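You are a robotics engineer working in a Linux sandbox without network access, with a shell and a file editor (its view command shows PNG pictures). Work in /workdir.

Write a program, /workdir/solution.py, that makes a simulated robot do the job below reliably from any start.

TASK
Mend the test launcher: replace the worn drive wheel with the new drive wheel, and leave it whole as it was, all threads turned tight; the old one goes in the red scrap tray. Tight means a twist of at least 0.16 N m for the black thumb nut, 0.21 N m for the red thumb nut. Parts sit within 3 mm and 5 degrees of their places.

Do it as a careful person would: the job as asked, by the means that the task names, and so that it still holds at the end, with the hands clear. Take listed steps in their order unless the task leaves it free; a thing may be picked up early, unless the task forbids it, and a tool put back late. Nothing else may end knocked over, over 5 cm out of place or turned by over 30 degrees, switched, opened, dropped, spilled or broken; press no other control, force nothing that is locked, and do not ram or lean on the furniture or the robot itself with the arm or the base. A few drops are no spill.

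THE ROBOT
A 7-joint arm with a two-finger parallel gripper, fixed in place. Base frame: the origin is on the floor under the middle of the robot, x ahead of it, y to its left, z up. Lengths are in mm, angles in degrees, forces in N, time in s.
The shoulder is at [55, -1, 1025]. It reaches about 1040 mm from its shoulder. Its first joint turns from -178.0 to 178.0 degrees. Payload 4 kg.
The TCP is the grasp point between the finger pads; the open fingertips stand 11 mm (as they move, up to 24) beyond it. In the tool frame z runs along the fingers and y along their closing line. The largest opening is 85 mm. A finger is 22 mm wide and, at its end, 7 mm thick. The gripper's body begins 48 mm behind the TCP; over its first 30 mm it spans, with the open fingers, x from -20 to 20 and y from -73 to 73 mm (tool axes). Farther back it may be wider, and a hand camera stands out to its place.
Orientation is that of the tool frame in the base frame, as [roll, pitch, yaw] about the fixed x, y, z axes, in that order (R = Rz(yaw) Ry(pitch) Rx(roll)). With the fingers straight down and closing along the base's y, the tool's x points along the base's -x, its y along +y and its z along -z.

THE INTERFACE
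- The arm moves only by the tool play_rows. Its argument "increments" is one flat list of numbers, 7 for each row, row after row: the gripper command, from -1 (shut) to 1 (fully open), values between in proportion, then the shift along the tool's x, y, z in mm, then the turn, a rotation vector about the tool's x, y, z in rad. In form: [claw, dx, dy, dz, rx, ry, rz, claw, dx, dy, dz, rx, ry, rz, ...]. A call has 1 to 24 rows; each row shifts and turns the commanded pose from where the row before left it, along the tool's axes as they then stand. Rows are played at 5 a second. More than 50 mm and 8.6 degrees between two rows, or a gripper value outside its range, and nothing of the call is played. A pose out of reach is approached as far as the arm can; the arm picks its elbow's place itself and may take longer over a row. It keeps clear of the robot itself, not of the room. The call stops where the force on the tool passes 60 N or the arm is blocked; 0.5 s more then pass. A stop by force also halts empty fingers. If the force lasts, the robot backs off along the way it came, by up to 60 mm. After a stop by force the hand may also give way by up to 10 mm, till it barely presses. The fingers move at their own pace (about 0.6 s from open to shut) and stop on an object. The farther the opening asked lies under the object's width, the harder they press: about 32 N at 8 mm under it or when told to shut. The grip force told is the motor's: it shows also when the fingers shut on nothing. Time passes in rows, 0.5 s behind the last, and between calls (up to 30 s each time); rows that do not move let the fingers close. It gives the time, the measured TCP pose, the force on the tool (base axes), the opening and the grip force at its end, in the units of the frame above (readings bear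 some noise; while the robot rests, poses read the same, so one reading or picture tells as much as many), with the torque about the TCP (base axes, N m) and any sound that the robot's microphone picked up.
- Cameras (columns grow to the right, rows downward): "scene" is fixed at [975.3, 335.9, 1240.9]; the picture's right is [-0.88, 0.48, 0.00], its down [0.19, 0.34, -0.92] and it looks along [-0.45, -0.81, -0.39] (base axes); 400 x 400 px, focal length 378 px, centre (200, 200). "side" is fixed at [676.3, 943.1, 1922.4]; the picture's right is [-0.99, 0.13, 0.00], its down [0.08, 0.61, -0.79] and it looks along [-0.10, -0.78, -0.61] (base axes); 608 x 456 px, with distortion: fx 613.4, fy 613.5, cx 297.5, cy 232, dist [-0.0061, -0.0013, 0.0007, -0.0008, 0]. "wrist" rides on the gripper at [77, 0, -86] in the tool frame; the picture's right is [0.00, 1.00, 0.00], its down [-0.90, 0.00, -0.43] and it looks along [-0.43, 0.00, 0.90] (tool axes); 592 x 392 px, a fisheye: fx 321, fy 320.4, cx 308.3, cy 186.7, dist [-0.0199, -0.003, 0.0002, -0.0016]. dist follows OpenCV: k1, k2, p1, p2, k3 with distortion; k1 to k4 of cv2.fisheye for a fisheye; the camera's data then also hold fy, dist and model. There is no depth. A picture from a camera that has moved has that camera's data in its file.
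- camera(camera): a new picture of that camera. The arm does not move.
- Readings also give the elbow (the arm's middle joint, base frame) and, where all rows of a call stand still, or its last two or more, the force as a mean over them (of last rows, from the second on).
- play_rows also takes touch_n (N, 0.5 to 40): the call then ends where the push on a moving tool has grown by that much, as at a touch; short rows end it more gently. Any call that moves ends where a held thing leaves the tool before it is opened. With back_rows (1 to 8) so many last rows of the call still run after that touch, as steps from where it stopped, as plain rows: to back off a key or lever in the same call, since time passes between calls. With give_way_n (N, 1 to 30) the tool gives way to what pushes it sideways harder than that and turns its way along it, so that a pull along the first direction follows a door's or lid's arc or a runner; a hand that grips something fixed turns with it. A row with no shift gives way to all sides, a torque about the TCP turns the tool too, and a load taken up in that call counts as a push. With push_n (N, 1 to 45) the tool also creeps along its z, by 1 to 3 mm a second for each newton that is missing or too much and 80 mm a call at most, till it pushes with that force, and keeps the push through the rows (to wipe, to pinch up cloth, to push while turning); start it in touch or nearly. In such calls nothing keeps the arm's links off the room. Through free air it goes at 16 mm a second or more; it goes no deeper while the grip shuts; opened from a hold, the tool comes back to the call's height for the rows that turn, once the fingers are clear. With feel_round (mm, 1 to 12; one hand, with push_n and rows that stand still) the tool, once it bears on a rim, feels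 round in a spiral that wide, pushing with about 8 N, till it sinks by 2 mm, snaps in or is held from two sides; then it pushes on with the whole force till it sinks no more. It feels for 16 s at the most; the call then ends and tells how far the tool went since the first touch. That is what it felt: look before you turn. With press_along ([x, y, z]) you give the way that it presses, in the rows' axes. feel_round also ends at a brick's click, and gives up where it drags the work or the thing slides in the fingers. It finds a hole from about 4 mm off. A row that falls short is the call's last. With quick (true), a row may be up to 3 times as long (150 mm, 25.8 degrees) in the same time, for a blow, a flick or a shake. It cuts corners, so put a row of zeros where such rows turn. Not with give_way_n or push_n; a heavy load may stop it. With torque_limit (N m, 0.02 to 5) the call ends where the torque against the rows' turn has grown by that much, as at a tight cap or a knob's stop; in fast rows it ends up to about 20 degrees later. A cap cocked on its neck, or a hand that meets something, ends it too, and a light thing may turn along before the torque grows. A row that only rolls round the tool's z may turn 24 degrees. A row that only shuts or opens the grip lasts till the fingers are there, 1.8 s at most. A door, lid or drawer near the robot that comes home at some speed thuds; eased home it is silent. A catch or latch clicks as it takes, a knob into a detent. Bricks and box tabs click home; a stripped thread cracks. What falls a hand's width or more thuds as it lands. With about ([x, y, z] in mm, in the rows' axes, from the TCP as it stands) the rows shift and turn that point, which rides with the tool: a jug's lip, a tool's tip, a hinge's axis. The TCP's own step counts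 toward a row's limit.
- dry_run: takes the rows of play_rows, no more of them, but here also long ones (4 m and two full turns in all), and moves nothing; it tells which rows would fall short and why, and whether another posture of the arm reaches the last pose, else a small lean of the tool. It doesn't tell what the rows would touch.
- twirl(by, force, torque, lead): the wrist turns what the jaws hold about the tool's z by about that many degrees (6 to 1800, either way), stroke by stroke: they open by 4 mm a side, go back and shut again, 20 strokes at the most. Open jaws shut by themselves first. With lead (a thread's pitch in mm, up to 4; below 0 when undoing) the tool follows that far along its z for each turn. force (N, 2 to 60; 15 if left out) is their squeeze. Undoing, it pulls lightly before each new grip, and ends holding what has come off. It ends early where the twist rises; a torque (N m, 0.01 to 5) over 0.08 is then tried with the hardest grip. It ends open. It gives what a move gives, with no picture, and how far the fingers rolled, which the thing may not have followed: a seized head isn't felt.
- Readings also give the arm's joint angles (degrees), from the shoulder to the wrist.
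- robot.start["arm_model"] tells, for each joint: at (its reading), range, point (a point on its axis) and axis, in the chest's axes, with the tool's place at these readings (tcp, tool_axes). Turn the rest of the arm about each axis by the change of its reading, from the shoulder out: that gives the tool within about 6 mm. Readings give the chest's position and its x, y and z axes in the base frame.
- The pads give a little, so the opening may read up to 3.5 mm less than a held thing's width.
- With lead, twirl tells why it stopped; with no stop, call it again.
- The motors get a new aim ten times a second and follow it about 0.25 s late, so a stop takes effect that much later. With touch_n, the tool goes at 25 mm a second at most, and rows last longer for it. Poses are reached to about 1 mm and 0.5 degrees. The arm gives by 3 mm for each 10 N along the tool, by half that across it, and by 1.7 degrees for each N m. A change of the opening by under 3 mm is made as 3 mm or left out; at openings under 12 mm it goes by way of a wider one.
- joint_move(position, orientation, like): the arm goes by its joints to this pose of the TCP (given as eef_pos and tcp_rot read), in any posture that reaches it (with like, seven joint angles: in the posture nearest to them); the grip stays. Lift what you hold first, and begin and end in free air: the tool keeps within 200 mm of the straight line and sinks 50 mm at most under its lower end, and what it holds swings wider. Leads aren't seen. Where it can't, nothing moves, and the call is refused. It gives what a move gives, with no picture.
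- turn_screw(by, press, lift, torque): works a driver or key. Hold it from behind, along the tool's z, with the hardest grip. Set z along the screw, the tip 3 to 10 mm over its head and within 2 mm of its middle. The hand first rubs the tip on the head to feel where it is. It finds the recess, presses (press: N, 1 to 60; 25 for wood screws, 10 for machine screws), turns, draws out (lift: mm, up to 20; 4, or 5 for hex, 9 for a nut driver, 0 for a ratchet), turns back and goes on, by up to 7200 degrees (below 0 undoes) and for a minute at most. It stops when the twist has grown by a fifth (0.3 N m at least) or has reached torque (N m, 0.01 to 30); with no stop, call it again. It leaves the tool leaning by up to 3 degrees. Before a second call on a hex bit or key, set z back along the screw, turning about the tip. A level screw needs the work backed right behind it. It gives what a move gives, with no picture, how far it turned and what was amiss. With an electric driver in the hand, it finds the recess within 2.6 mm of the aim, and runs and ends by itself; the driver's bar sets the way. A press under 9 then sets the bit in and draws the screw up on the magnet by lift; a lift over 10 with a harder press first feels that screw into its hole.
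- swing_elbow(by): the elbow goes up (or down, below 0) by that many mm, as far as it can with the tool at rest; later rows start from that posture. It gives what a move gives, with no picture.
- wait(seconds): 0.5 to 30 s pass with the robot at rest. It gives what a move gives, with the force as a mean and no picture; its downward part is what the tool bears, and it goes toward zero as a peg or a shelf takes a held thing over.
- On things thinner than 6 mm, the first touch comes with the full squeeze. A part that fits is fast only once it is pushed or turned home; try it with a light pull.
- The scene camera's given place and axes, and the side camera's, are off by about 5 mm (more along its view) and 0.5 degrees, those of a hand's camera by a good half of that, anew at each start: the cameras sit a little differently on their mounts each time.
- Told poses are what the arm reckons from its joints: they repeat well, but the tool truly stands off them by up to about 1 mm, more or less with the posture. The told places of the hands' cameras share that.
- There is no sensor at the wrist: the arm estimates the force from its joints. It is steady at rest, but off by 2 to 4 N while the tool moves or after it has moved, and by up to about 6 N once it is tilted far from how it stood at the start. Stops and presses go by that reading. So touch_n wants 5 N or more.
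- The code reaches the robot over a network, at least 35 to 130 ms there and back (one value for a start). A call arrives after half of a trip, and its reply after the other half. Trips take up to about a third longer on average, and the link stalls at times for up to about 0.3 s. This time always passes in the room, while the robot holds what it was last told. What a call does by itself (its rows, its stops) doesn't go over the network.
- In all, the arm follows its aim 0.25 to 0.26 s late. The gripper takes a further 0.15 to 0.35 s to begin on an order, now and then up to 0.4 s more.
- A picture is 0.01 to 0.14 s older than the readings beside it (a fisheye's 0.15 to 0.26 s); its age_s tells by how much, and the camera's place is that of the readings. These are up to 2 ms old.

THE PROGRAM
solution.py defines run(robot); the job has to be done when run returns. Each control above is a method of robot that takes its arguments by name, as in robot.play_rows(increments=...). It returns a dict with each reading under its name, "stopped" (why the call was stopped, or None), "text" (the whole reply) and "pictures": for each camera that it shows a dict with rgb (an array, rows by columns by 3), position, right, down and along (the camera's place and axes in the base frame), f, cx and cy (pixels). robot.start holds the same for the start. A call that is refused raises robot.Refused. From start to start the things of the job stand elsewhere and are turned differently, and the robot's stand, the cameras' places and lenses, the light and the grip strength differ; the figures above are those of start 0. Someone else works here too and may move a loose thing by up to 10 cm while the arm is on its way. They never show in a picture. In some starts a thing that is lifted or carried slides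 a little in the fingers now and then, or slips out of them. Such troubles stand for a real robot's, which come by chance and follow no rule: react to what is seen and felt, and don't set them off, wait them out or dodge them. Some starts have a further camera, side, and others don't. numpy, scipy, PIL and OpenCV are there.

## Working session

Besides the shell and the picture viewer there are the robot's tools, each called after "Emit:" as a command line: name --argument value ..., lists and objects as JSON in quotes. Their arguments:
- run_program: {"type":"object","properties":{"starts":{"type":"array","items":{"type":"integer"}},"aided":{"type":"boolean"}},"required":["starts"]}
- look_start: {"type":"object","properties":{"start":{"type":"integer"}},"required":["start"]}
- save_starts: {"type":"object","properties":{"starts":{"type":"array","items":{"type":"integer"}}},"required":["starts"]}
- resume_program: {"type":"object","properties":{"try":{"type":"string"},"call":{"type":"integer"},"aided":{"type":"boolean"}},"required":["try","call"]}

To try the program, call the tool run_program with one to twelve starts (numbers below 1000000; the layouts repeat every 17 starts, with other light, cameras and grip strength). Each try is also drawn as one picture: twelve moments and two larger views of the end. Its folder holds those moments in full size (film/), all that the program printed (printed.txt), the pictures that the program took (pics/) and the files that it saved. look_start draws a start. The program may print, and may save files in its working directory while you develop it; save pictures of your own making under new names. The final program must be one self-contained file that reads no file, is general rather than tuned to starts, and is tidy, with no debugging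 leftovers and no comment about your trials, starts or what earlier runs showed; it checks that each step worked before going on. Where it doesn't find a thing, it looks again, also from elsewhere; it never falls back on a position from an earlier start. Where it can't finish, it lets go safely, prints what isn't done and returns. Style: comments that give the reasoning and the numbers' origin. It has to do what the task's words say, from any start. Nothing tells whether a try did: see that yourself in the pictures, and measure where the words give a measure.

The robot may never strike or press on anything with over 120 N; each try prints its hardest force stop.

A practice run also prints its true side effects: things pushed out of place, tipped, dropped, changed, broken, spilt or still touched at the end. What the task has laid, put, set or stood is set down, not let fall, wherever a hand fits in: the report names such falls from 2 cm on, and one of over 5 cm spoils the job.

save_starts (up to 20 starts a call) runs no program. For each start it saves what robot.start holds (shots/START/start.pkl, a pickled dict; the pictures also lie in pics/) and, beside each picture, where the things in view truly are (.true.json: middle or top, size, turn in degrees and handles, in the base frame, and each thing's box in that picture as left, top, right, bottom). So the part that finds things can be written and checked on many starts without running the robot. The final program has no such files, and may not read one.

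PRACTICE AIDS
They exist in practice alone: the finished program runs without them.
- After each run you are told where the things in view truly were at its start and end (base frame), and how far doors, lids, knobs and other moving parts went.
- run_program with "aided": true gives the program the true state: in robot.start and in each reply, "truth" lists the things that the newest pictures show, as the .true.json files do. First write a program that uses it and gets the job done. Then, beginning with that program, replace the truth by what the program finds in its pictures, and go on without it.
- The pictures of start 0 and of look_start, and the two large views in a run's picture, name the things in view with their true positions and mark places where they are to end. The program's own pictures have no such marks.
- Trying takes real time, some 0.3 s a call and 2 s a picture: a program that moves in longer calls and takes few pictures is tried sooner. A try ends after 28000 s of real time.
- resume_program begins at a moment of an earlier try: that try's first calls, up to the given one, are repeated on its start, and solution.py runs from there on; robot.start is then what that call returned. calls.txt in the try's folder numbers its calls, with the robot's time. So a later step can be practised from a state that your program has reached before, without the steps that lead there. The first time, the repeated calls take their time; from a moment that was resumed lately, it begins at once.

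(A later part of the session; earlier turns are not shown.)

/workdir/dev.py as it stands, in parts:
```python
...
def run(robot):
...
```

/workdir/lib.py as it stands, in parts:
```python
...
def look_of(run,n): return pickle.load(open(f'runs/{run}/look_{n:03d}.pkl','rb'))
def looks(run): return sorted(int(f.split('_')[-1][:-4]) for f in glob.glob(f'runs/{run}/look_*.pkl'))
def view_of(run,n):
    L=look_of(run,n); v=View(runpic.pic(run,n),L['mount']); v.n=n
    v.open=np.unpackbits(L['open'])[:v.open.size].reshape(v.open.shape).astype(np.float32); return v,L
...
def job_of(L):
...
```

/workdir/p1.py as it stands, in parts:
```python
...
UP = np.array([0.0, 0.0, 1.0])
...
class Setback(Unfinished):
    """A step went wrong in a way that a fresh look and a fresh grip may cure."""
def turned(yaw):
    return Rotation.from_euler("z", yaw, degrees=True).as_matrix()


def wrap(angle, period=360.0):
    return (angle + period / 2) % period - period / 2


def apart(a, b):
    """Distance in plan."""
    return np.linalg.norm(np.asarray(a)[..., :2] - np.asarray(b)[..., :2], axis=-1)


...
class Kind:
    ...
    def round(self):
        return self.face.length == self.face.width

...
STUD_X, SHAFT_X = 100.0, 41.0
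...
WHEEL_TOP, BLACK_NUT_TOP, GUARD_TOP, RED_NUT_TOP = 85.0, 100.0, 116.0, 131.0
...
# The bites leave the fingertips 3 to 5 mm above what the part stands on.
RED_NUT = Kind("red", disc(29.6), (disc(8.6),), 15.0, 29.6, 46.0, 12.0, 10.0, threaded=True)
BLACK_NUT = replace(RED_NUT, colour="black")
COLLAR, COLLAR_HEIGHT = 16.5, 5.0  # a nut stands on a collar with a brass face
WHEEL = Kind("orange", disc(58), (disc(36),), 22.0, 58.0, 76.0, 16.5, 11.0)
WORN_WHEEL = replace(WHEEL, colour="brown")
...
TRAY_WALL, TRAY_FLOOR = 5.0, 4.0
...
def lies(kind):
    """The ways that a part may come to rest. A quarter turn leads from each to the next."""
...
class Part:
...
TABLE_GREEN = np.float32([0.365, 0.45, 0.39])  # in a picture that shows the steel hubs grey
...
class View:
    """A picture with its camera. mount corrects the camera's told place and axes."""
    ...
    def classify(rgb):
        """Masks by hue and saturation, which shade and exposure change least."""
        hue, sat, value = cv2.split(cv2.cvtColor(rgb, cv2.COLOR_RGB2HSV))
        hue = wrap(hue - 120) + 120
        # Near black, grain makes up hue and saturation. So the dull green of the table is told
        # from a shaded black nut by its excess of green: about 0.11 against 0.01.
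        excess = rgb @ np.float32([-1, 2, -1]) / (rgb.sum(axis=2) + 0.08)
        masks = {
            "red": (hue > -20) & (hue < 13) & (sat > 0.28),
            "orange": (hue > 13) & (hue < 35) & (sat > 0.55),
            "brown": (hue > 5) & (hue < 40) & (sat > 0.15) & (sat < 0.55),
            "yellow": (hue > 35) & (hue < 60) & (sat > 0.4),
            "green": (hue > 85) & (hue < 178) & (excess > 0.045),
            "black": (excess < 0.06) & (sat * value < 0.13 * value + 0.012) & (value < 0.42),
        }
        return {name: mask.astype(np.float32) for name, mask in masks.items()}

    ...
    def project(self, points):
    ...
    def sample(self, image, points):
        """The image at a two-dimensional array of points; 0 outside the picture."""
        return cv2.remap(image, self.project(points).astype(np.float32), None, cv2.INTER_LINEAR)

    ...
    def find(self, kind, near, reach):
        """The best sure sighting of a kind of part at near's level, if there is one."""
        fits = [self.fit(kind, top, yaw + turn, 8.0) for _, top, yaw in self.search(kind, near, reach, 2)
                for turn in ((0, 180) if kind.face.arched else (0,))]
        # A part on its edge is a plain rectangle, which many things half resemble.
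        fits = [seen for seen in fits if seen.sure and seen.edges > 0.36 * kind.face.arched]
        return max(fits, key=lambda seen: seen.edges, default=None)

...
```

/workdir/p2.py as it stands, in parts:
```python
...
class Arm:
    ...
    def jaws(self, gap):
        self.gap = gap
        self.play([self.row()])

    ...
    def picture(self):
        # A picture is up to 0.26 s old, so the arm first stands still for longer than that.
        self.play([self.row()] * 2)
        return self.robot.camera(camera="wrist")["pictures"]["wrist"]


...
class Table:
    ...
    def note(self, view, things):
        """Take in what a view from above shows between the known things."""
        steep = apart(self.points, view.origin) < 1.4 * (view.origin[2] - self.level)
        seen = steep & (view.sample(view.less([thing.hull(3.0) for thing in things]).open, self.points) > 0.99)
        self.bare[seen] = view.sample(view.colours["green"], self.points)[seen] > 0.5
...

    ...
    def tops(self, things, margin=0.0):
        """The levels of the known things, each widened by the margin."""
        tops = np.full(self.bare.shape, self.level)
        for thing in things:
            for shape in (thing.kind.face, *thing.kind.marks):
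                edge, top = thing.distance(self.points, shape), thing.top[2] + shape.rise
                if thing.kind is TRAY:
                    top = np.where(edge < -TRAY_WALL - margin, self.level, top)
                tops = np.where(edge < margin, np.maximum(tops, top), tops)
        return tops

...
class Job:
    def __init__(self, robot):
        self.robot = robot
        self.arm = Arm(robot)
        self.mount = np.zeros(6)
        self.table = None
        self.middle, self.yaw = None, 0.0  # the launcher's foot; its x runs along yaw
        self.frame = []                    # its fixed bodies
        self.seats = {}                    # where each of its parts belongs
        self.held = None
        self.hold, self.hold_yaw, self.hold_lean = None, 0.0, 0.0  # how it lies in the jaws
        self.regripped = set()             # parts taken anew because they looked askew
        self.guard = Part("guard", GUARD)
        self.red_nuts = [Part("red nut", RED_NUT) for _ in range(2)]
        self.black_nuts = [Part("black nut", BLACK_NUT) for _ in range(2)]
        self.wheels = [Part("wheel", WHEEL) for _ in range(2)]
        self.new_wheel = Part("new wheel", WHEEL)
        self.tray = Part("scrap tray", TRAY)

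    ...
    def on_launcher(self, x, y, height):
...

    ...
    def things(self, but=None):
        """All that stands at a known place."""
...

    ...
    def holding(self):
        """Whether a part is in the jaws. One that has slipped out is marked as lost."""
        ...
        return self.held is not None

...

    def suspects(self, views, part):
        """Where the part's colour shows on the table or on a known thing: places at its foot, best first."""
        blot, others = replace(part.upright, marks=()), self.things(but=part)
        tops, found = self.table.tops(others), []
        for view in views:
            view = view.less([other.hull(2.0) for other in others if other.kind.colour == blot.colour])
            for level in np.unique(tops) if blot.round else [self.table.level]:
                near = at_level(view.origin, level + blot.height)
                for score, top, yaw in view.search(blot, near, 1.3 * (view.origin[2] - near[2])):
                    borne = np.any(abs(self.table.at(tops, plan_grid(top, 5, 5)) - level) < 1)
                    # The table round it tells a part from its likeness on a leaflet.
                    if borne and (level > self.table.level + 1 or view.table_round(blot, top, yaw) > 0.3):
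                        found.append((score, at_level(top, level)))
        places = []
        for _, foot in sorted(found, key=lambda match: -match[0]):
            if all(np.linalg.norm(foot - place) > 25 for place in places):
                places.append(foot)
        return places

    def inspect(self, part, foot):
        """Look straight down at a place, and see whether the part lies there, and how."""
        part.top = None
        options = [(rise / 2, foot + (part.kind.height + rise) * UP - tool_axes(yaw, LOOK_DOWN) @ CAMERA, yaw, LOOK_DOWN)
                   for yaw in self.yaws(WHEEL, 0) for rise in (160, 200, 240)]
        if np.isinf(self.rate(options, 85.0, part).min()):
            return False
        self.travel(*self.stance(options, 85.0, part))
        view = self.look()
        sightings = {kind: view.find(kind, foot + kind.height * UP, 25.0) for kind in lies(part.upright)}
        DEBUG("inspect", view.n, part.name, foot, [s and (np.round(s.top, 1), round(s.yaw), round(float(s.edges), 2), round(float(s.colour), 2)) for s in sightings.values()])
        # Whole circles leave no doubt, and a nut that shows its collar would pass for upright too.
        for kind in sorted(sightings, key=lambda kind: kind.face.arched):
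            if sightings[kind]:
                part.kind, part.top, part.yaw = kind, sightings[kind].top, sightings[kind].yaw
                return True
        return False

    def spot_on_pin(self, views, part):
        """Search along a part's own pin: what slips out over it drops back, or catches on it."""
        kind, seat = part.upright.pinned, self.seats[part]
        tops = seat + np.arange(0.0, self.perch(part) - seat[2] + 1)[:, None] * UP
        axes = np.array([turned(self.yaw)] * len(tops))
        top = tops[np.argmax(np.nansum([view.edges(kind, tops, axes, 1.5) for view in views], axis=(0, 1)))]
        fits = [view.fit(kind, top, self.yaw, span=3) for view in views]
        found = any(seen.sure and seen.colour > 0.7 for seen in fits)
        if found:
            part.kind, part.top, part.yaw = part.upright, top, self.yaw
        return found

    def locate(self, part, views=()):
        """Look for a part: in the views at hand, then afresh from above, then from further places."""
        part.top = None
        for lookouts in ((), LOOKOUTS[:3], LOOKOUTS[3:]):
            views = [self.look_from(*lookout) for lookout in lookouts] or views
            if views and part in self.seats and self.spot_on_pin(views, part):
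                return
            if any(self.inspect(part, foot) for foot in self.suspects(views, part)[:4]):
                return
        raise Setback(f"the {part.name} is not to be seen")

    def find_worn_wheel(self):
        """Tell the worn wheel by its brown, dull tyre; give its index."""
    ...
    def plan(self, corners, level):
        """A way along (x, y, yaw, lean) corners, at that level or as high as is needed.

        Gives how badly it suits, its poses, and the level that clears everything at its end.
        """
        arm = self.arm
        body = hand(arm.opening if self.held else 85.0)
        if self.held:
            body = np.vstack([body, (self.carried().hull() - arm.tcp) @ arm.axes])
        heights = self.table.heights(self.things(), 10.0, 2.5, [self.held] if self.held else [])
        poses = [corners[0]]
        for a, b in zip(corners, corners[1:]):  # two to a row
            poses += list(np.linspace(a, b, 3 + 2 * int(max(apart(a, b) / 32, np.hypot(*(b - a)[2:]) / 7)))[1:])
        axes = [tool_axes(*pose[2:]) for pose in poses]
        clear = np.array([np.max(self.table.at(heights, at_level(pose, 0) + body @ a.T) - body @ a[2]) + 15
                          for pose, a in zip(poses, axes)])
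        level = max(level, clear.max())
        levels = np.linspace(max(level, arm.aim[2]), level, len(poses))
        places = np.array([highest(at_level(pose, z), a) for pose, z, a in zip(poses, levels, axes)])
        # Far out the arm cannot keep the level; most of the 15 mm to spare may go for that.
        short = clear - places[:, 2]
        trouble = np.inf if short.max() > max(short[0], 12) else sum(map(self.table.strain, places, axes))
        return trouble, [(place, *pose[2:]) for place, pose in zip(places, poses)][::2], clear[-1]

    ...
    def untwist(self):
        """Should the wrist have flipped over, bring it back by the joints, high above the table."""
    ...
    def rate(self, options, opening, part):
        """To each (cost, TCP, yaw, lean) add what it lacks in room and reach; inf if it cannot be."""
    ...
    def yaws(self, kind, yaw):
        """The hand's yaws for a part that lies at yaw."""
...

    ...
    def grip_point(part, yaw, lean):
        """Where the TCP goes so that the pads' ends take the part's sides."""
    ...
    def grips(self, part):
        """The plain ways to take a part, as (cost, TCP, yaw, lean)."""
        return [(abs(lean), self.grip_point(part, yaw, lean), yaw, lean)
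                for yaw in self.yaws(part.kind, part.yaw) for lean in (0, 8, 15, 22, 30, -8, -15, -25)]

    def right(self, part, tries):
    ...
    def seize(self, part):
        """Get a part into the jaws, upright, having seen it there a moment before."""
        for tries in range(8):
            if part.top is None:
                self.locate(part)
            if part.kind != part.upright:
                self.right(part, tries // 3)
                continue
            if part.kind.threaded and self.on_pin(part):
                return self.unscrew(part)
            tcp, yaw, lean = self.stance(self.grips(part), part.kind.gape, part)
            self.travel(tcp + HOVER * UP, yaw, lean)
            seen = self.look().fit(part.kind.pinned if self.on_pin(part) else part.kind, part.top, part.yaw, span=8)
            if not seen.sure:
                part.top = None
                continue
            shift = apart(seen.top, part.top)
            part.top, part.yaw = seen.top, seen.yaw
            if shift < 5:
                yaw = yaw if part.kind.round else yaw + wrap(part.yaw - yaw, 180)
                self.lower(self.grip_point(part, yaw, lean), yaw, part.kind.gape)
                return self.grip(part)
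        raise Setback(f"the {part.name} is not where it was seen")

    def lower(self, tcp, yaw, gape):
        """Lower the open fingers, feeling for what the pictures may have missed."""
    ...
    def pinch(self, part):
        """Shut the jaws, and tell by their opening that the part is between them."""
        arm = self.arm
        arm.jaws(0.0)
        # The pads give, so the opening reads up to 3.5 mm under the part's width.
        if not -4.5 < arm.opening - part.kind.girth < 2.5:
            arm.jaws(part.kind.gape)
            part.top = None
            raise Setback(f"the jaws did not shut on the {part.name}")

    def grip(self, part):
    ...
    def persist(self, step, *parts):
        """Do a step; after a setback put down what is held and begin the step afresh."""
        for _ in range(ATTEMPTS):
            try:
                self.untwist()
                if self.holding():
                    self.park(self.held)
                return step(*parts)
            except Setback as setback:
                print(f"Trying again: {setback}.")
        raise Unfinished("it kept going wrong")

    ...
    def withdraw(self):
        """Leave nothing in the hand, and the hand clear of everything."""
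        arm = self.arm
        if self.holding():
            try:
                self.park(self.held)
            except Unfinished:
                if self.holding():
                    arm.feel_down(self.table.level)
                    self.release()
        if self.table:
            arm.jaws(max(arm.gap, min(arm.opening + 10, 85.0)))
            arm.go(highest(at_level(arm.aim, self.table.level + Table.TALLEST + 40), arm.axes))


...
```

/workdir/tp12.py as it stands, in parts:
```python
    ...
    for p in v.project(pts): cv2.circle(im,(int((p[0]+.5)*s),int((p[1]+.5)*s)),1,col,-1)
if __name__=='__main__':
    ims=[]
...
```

```bash
cd /workdir && cat > tq5.py <<'E'
from lib import *
ims=[]
def crop(run,n,top,w=100,z=3):
    v,L=view_of(run,n); p=v.project(np.array(top,float)); rgb=np.asarray(v.picture['rgb'])
    c=cv2.getRectSubPix(rgb,(w,w),(float(p[0]),float(p[1]))); c=cv2.resize(c,(300,300),interpolation=cv2.INTER_CUBIC)
    cv2.putText(c,f'{run[4:]} {n}',(3,14),0,0.45,(255,255,0),1); return c
if __name__=='__main__':
    l=looks('025_start1'); print(l)
    ims=[crop('025_start1',n,[658,-177,760],140) for n in l[-7:][1:3]]
    l=[n for n in looks('025_start3') if n>220][:3]; print(l)
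    ims+=[crop('025_start3',n,[388,-375,830],80) for n in l]
    l=[n for n in looks('025_start0') if n>353][:3]; print(l)
    ims+=[crop('025_start0',n,[565,-411,830],80) for n in l]
    im=np.vstack([np.hstack(ims[:4]),np.hstack(ims[4:8])]); cv2.imwrite('v/m.png',im[...,::-1])
E
python3 tq5.py; grep -h "spot_on_pin black" runs/025_start{0,3,5,12}/log.txt | awk '{print $(NF-2),$NF}' | sort -r | head -40 | tr '\n' ';'
```

```text
[3, 7, 10, 13, 22, 25, 29, 32, 36, 39, 43, 48, 97, 100, 103, 106, 109, 112, 115, 118, 121, 124, 127, 130, 133, 136, 139, 142, 145, 148, 151, 154, 157, 160, 163, 166, 169, 172, 176, 179, 182, 185, 188, 191, 194, 197, 200, 203, 206, 209, 212, 215, 218, 221, 224, 227, 230, 233, 236, 240, 243]
[224, 227, 230]
[357, 360, 363]
0.42 0.0;0.42 0.0;0.4 0.0;0.38 0.52;0.38 0.0;0.36 0.98;0.36 0.98;0.36 0.05;0.34 1.0;0.34 0.99;0.34 0.88;0.34 0.8;0.34 0.05;0.34 0.03;0.33 0.01;0.32 0.68;0.32 0.1;0.31 0.07;0.3 0.03;0.3 0.02;0.29 0.99;0.29 0.99;0.29 0.98;0.29 0.89;0.29 0.63;0.29 0.17;0.28 0.99;0.28 0.99;0.28 0.99;0.28 0.98;0.28 0.97;0.28 0.92;0.28 0.88;0.28 0.72;0.28 0.51;0.28 0.18;0.28 0.17;0.28 0.04;0.27 1.0;0.27 1.0;
```

View /workdir/v/m.png

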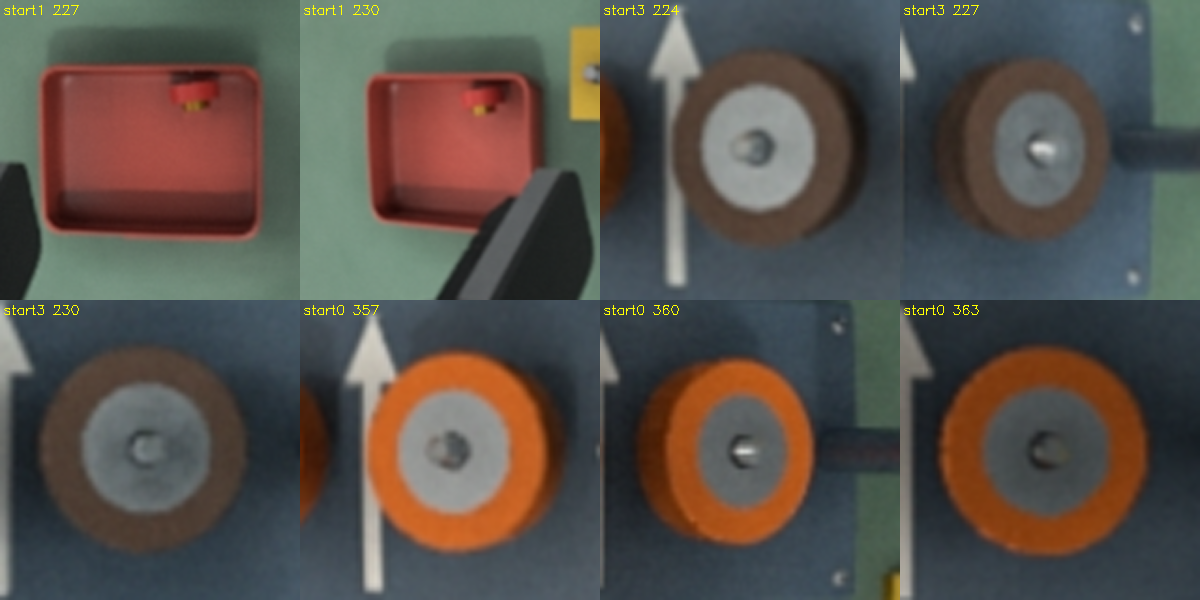

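```bash
cd /workdir && cat > tq6.py <<'E'
from lib import *
def bal(v):
    rgb = cv2.GaussianBlur(np.asarray(v.picture["rgb"], np.float32) / 255, (0, 0), 0.7)
    t = rgb[v.classify(rgb)["green"] > 0]
    return rgb*TABLE_GREEN/np.median(t,axis=0)
ring=np.array([[r*np.cos(a),r*np.sin(a),0] for r in (7,9,11,12.5) for a in np.arange(0,6.28,.3)])
res={'nut':[],'hub':[],'table nut':[]}
for run in sorted(glob.glob('runs/02[45]_start*')):
    run=run[5:]; log=open(f'runs/{run}/log.txt').read()
    for n in looks(run)[4:]:
        L=look_of(run,n)
        th=L['things']; guard=[t for t in th if t[0]=='guard']
        if guard and guard[0][1][2]>850: continue
        v=None
        for name,top,_ in th:
            k=None
            if name=='black nut': k='nut' if top[2]>830 else 'table nut'
            if 'wheel' in name and not any(t[0]=='black nut' and apart(t[1],top)<5 for t in th): k='hub'
            if not k: continue
            if v is None: v,_=view_of(run,n); b=bal(v)
            if apart(top,v.origin)>v.origin[2]-top[2] or v.sample(v.open,(top+ring)[None]).min()<.99: continue
            res[k].append((float(np.median(v.sample(b,(top+ring)[None])[0].max(axis=1))),run,n))
for k,r in res.items():
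    a=np.array([x[0] for x in r]); print(k,len(a),np.percentile(a,[0,2,10,50,90,98,100]), sorted(r)[:2] if k=='hub' else sorted(r)[-4:])
E
python3 tq6.py
```

```text
nut 220 [0.13 0.16 0.17 0.22 0.35 0.96 1.04] [(0.9689396619796753, '025_start0', 576), (0.9756494760513306, '024_start4', 436), (1.0070722103118896, '025_start7', 379), (1.038813591003418, '024_start110', 392)]
hub 266 [0.3  0.31 0.38 0.52 0.7  0.87 1.01] [(0.3017011880874634, '025_start12', 343), (0.3025403618812561, '025_start12', 264)]
table nut 20 [0.17 0.17 0.18 0.28 0.33 0.35 0.35] [(0.31919264793395996, '025_start7', 266), (0.3232414722442627, '025_start0', 270), (0.341086208820343, '024_start109', 283), (0.34924429655075073, '024_start4', 296)]
```

```bash
cd /workdir && cat > tq7.py <<'E'
from lib import *
from tq6 import bal
E
sed -i 's/^for run in sorted(glob.glob(.runs.02\[45\]_start\*.)):/for run in sorted(glob.glob("runs\/02[45]_start*")) * (__name__=="__main__"):/; s/^for k,r in res.items():/for k,r in res.items() if __name__=="__main__" else []:/' tq6.py
cat >> tq7.py <<'E'
ring=np.array([[r*np.cos(a),r*np.sin(a),0] for r in (7,9,11,12.5) for a in np.arange(0,6.28,.3)])
g=np.array([[x,y,-26] for x in range(-55,56,5) for y in range(-40,41,5)],float)
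N=[];T=[]
for run in sorted(glob.glob('runs/02[45]_start*')):
    run=run[5:]
    for n in looks(run)[4:22]:
        L=look_of(run,n); v,_=view_of(run,n); hsv=cv2.cvtColor(bal(v),cv2.COLOR_RGB2HSV); hsv[...,0]=wrap(hsv[...,0])
        for name,top,yaw in L['things']:
            if apart(top,v.origin)>v.origin[2]-top[2]: continue
            p=(top+ring)[None] if name=='red nut' and top[2]<800 else (top+g@turned(yaw).T)[None] if name=='scrap tray' else None
            if p is None or v.sample(v.open,p).min()<.99: continue
            s=v.sample(hsv,p)[0]
            (N if name=='red nut' else T).append([np.median(s[:,0]),*np.percentile(s[:,1],[15,50,95])])
for a in (N,T): print(len(a),'\n',np.percentile(a,[0,5,50,95,100],axis=0))
v,_=view_of('025_start1',227); hsv=cv2.cvtColor(bal(v),cv2.COLOR_RGB2HSV)
p=v.project(np.array([658,-177,760.])); c=cv2.getRectSubPix(hsv[...,1],(140,140),tuple(map(float,p)))
cv2.imwrite('v/m.png',cv2.applyColorMap(np.uint8(np.clip((cv2.resize(c,None,fx=3,fy=3)-.3)/.6,0,1)*255),cv2.COLORMAP_JET))
E
python3 tq7.py
```

```text
49 
 [[1.31 0.21 0.44 0.46]
 [1.45 0.5  0.55 0.57]
 [1.91 0.64 0.66 0.68]
 [2.45 0.72 0.73 0.75]
 [2.66 0.73 0.74 0.75]]
35 
 [[ 3.75  0.17  0.36  0.58]
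 [ 4.28  0.24  0.37  0.58]
 [ 4.93  0.52  0.58  0.62]
 [ 5.43  0.58  0.61  0.71]
 [27.46  0.59  0.66  0.77]]
```

View /workdir/v/m.png

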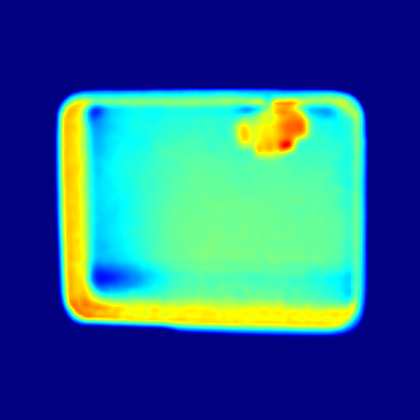

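```bash
cd /workdir && cat > tq7.py <<'E'
from lib import *
from tq6 import bal
ring=np.array([[r*np.cos(a),r*np.sin(a),0] for r in (6.5,8,9.5,11,12.5) for a in np.arange(0,6.28,.2)])
g=np.array([[x,y,-26] for x in range(-55,56,3) for y in range(-40,41,3)],float)
N=[];T=[]
for run in sorted(glob.glob('runs/02[45]_start*')+glob.glob('runs/015_start*')):
    run=run[5:]
    if not looks(run): continue
    for n in looks(run)[2:18]:
        L=look_of(run,n); v,_=view_of(run,n); b=bal(v)
        hs=[]
        for sg in (0,1.5):
            hsv=cv2.cvtColor(cv2.GaussianBlur(b,(0,0),sg) if sg else b,cv2.COLOR_RGB2HSV); hs.append(np.float32((wrap(hsv[...,0])<3.5)*v.colours['red']))
        for name,top,yaw in L['things']:
            if apart(top,v.origin)>v.origin[2]-top[2]: continue
            p=(top+ring)[None] if name=='red nut' else (top+g@turned(yaw).T)[None] if name=='scrap tray' else None
            if p is None or v.sample(v.open,p).min()<.99 or v.sample(v.colours['red'],p).mean()<.7: continue
            (N if name=='red nut' else T).append([v.sample(h,p).mean() for h in hs]+[top[2]>800])
N=np.array(N)
for a in (N[N[:,2]>0],N[N[:,2]==0],T): print(len(a),'\n',np.percentile(a,[0,2,10,50,90,98,100],axis=0).T[:2])
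ims=[]
for n in (224,227,230):
    v,_=view_of('025_start1',n); hsv=cv2.cvtColor(bal(v),cv2.COLOR_RGB2HSV)
    p=v.project(np.array([658,-177,760.])); c=cv2.getRectSubPix(np.float32((wrap(hsv[...,0])<3.5)*v.colours['red']+v.colours['red'])/2,(140,140),tuple(map(float,p)))
    ims.append(np.uint8(cv2.resize(c,None,fx=2,fy=2)*255))
cv2.imwrite('v/m.png',np.hstack(ims))
E
python3 tq7.py
```

```text
242 
 [[0.51 0.6  0.69 0.89 0.99 1.   1.  ]
 [0.42 0.57 0.65 0.81 0.96 1.   1.  ]]
68 
 [[0.72 0.8  0.89 0.99 1.   1.   1.  ]
 [0.62 0.67 0.81 0.96 1.   1.   1.  ]]
32 
 [[0.   0.   0.   0.01 0.07 0.14 0.21]
 [0.   0.   0.   0.   0.04 0.09 0.11]]
```

View /workdir/v/m.png

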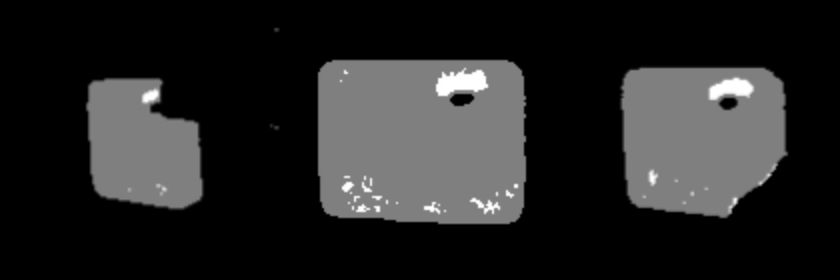

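```bash
cd /workdir && cp p1.py v/p1_025.py && cp p2.py v/p2_025.py && cat > ed.py <<'E'
def edit(f,*pairs):
    s=open('/workdir/'+f).read()
    for old,new in zip(pairs[::2],pairs[1::2]):
        assert s.count(old)==1,(s.count(old),old)
        s=s.replace(old,new)
    open('/workdir/'+f,'w').write(s)
E
python3 - <<'E'
from ed import edit
edit('p1.py',
'''            "red": (hue > -20) & (hue < 13) & (sat > 0.28),
''','''            "red": (hue > -20) & (hue < 13) & (sat > 0.28),
            "scarlet": (hue > -20) & (hue < 3.6) & (sat > 0.28),  # the nuts' hue is 2, the tray's 5
''',
'RED_NUT = Kind("red",','RED_NUT = Kind("scarlet",',
'(value < 0.42)','(value < 0.4)')
edit('p2.py',
'top = np.where(edge < -TRAY_WALL - margin, self.level, top)','top = np.where(edge < -TRAY_WALL - margin, self.level + TRAY_FLOOR, top)',
'''        self.regripped = set()             # parts taken anew because they looked askew
''','''        self.regripped = set()             # parts taken anew because they looked askew
        self.mirages = []                  # places where the jaws did not find what was seen
''',
'''        places = []
        for _, foot in sorted(found, key=lambda match: -match[0]):
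            if all(np.linalg.norm(foot - place) > 25 for place in places):
''','''        places = []
        for _, foot in sorted(found, key=lambda match: -match[0]):
            if self.credible(foot) and all(np.linalg.norm(foot - place) > 25 for place in places):
''',
'''    def suspects(self, views, part):''','''    def credible(self, place):
        return all(apart(place, mirage) > 12 for mirage in self.mirages)

    def suspects(self, views, part):''',
'''            if sightings[kind]:
                part.kind, part.top, part.yaw = kind, sightings[kind].top, sightings[kind].yaw
                return True
''','''            seen = sightings[kind]
            if seen:
                # The guard's ends look alike; it is taken to have turned the shorter way.
                part.yaw = seen.yaw if kind.face.arched else part.yaw + wrap(seen.yaw - part.yaw, 180)
                part.kind, part.top = kind, seen.top
                return True
''',
'''        found = any(seen.sure and seen.colour > 0.7 for seen in fits)
''','''        # In the hand's shadow a bare hub looks as dark as a black nut, but not in every view.
        found = any(seen.sure for seen in fits) and all(seen.colour > 0.45 for seen in fits if seen.edges)
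''',
'''            if views and part in self.seats and self.spot_on_pin(views, part):
                return
''','''            if views and part in self.seats and self.credible(self.seats[part]) and self.spot_on_pin(views, part):
                return
''',
'''                return
        raise Setback(f"the {part.name} is not to be seen")
''','''                return
        self.mirages.clear()
        raise Setback(f"the {part.name} is not to be seen")
''',
'''        """A way along (x, y, yaw, lean) corners, at that level or as high as is needed.
''','''        """A way along (x, y, yaw, lean) corners that ends at that level, or as high as is needed.
''',
'''        level = max(level, clear.max())
        levels = np.linspace(max(level, arm.aim[2]), level, len(poses))
''','''        # The way keeps low, for what slips then has not far to fall: it has ramps, and no dips.
        needs = np.maximum(clear, [arm.aim[2], *clear[1:-1], level])
        steps = np.arange(len(poses))
        ramps = np.max(needs - 11 * np.maximum(abs(steps[:, None] - steps) - 1, 0), axis=1)
        levels = np.minimum(np.maximum.accumulate(ramps), np.maximum.accumulate(ramps[::-1])[::-1])
''',
'''        return [(abs(lean), self.grip_point(part, yaw, lean), yaw, lean)
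                for yaw in self.yaws(part.kind, part.yaw) for lean in (0, 8, 15, 22, 30, -8, -15, -25)]
''','''        ways = itertools.product(self.yaws(part.kind, part.yaw), (0, 8, 15, 22, 30, -8, -15, -25), (0, 7, -7))
        # Beside a wall the pads may have to take it off their middle.
        return [(abs(lean) + 6 * abs(aside), self.grip_point(part, yaw, lean) + aside * turned(yaw)[:, 0], yaw, lean)
                for yaw, lean, aside in ways]
''',
'''            shift = apart(seen.top, part.top)
            part.top, part.yaw = seen.top, seen.yaw
            if shift < 5:
                yaw = yaw if part.kind.round else yaw + wrap(part.yaw - yaw, 180)
                self.lower(self.grip_point(part, yaw, lean), yaw, part.kind.gape)
''','''            shift, turn = seen.top - part.top, seen.yaw - part.yaw
            part.top, part.yaw = seen.top, seen.yaw
            if np.linalg.norm(shift) < 5:
                self.lower(tcp + shift, yaw + turn, part.kind.gape)
''',
'''            arm.jaws(part.kind.gape)
            part.top = None
            raise Setback(f"the jaws did not shut on the {part.name}")
''','''            self.mirages.append(part.top)
            part.top = None
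            raise Setback(f"the jaws did not shut on the {part.name}")
        self.mirages.clear()
''',
'''                self.untwist()
                if self.holding():
''','''                if not self.holding() and self.arm.gap == 0:
                    self.arm.jaws(min(self.arm.opening + 20, 85.0))  # they may have shut on a pin
                self.untwist()
                if self.holding():
''',
'''        if self.table:
            arm.jaws(max(arm.gap, min(arm.opening + 10, 85.0)))''','''        if self.table:
            arm.jaws(max(arm.gap, min(arm.opening + 12, 85.0)))''')
E
cat > tq8.py <<'E'
from lib import *
# red nut in the tray
run='025_start1'; L=look_of(run,230); j=job_of(L); vs=[view_of(run,n)[0] for n in (97,100,103)]
part=[p for p in j.red_nuts if p.top is None][0]
t=time.time(); print(j.suspects(vs,part),time.time()-t)
v=view_of(run,227)[0]
for k in lies(RED_NUT): print(v.find(k,np.array([662,-219,744.])+k.height*UP,25))
part.kind=lies(RED_NUT)[1]; part.top=np.array([662,-219,773.5]); part.yaw=135
j.table.note(v,j.things())
o=j.grips(part); t=time.time(); c=j.rate(o,46,part); print(time.time()-t,[(o[i][0],o[i][2:],c[i]) for i in np.argsort(c)[:4]])
for run,first in (('025_start3',220),('025_start0',353),('025_start5',258),('025_start5',448)):
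    ns=[n for n in looks(run) if n>first]
    j=job_of(look_of(run,ns[0])); part=[p for p in j.black_nuts if p.top is None][0] if first!=448 else j.wheels[0]
    if first==448: part=[p for p in j.wheels if p.top is None][0]; part.kind=part.upright=WORN_WHEEL
    j.seats[part]=j.on_launcher(-SHAFT_X,0,BLACK_NUT_TOP if first!=448 else WHEEL_TOP)
    vs=[view_of(run,n)[0] for n in ns[:3]]
    print(run,j.spot_on_pin(vs,part),np.round(j.suspects(vs,part)[:4]).tolist())
E
python3 tq8.py
```

```text
[array([ 665.28, -220.15,  743.36])] 1.6927380561828613
None
Sighting(top=array([ 663.29, -219.79,  773.6 ]), yaw=np.float64(324.28905865641), edges=np.float32(0.4742786), colour=np.float32(0.8861123))
None
0.23286175727844238 [(0, (135, 0), np.float64(inf)), (42, (135, 0), np.float64(inf)), (42, (135, 0), np.float64(inf)), (8, (135, 8), np.float64(inf))]
025_start3 True [[389.0, -373.0, 835.0], [306.0, -872.0, 738.0]]
025_start0 True [[460.0, -354.0, 740.0], [566.0, -408.0, 825.0], [702.0, -271.0, 744.0], [687.0, -289.0, 770.0]]
025_start5 True [[342.0, -450.0, 740.0], [566.0, -413.0, 837.0], [704.0, -270.0, 744.0], [687.0, -285.0, 770.0]]
025_start5 False [[566.0, -410.0, 837.0], [566.0, -409.0, 795.0], [745.0, -211.0, 744.0]]
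```

```bash
cd /workdir && cat > tq8.py <<'E'
from lib import *
_f=View.fit
def f(s,*a,**k):
    r=_f(s,*a,**k); print('   ',s.n,np.round(r.top,1),round(float(r.edges),2),round(float(r.colour),2)); return r
View.fit=f
for run,first in (('025_start3',220),('025_start0',353),('025_start5',258),('025_start5',448)):
    ns=[n for n in looks(run) if n>first]
    j=job_of(look_of(run,ns[0])); part=Part('x',BLACK_NUT if first!=448 else WORN_WHEEL)
    j.seats[part]=j.on_launcher(-SHAFT_X,0,BLACK_NUT_TOP if first!=448 else WHEEL_TOP)
    vs=[view_of(run,n)[0] for n in ns[:3]]
    print(run,j.spot_on_pin(vs,part))
E
python3 tq8.py
```

```text
    224 [ 446.  -318.2  837.8] 0.56 0.9
    227 [ 447.4 -316.1  837.8] 0.35 0.98
    230 [ 446.4 -316.9  837.8] 0.26 1.0
025_start3 True
    357 [ 622.7 -353.   839.6] 0.51 0.84
    360 [ 624.  -352.1  839.6] 0.3 0.93
    363 [ 623.  -352.6  839.6] 0.41 0.97
025_start0 True
    263 [ 621.  -354.6  839.6] 0.38 0.81
    266 [ 623.9 -352.4  839.6] 0.43 0.96
    269 [ 624.2 -353.7  839.6] 0.19 0.96
025_start5 True
    452 [ 622.2 -353.1  825.6] 0.58 0.08
    455 [ 622.6 -352.8  825.6] 0.65 0.04
    458 [ 622.6 -353.1  825.6] 0.73 0.0
025_start5 False
```

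```bash
cd /workdir && sed -i 's/on_launcher(-SHAFT_X/on_launcher(SHAFT_X/' tq8.py && python3 tq8.py
```

```text
    224 [ 387.6 -376.1  837.8] 0.24 0.05
    227 [ 392.2 -371.1  837.8] 0.29 0.94
    230 [ 391.2 -374.4  837.8] 0.28 0.87
025_start3 False
    357 [ 560.5 -414.8  841.6] 0.38 0.0
    360 [ 569.1 -406.5  841.6] 0.18 0.09
    363 [ 567.9 -410.2  841.6] 0.34 0.87
025_start0 False
    263 [ 564.4 -411.9  839.6] 0.21 0.04
    266 [ 568.7 -406.9  839.6] 0.28 0.96
    269 [ 566.4 -411.6  839.6] 0.29 0.92
025_start5 False
    452 [ 563.8 -411.5  826.6] 0.53 1.0
    455 [ 564.8 -410.9  826.6] 0.49 0.98
    458 [ 564.9 -410.9  826.6] 0.49 0.99
025_start5 True
```

```bash
cd /workdir && python3 - <<'E'
from ed import edit
edit('p1.py','15.0, 29.6, 46.0, 12.0','15.0, 29.6, 39.0, 12.0','22.0, 58.0, 76.0, 16.5','22.0, 58.0, 70.0, 16.5')
edit('p2.py','''        found = any(seen.sure for seen in fits) and all(seen.colour > 0.45 for seen in fits if seen.edges)
''','''        found = (any(seen.sure and apart(seen.top, top) < 3 for seen in fits)
                 and all(seen.colour > 0.45 for seen in fits if seen.edges))
''')
E
cat p1.py p2.py dev.py e5.py > solution.py; python3 -c "import ast;ast.parse(open('solution.py').read())"
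```

```text
(no output)
```

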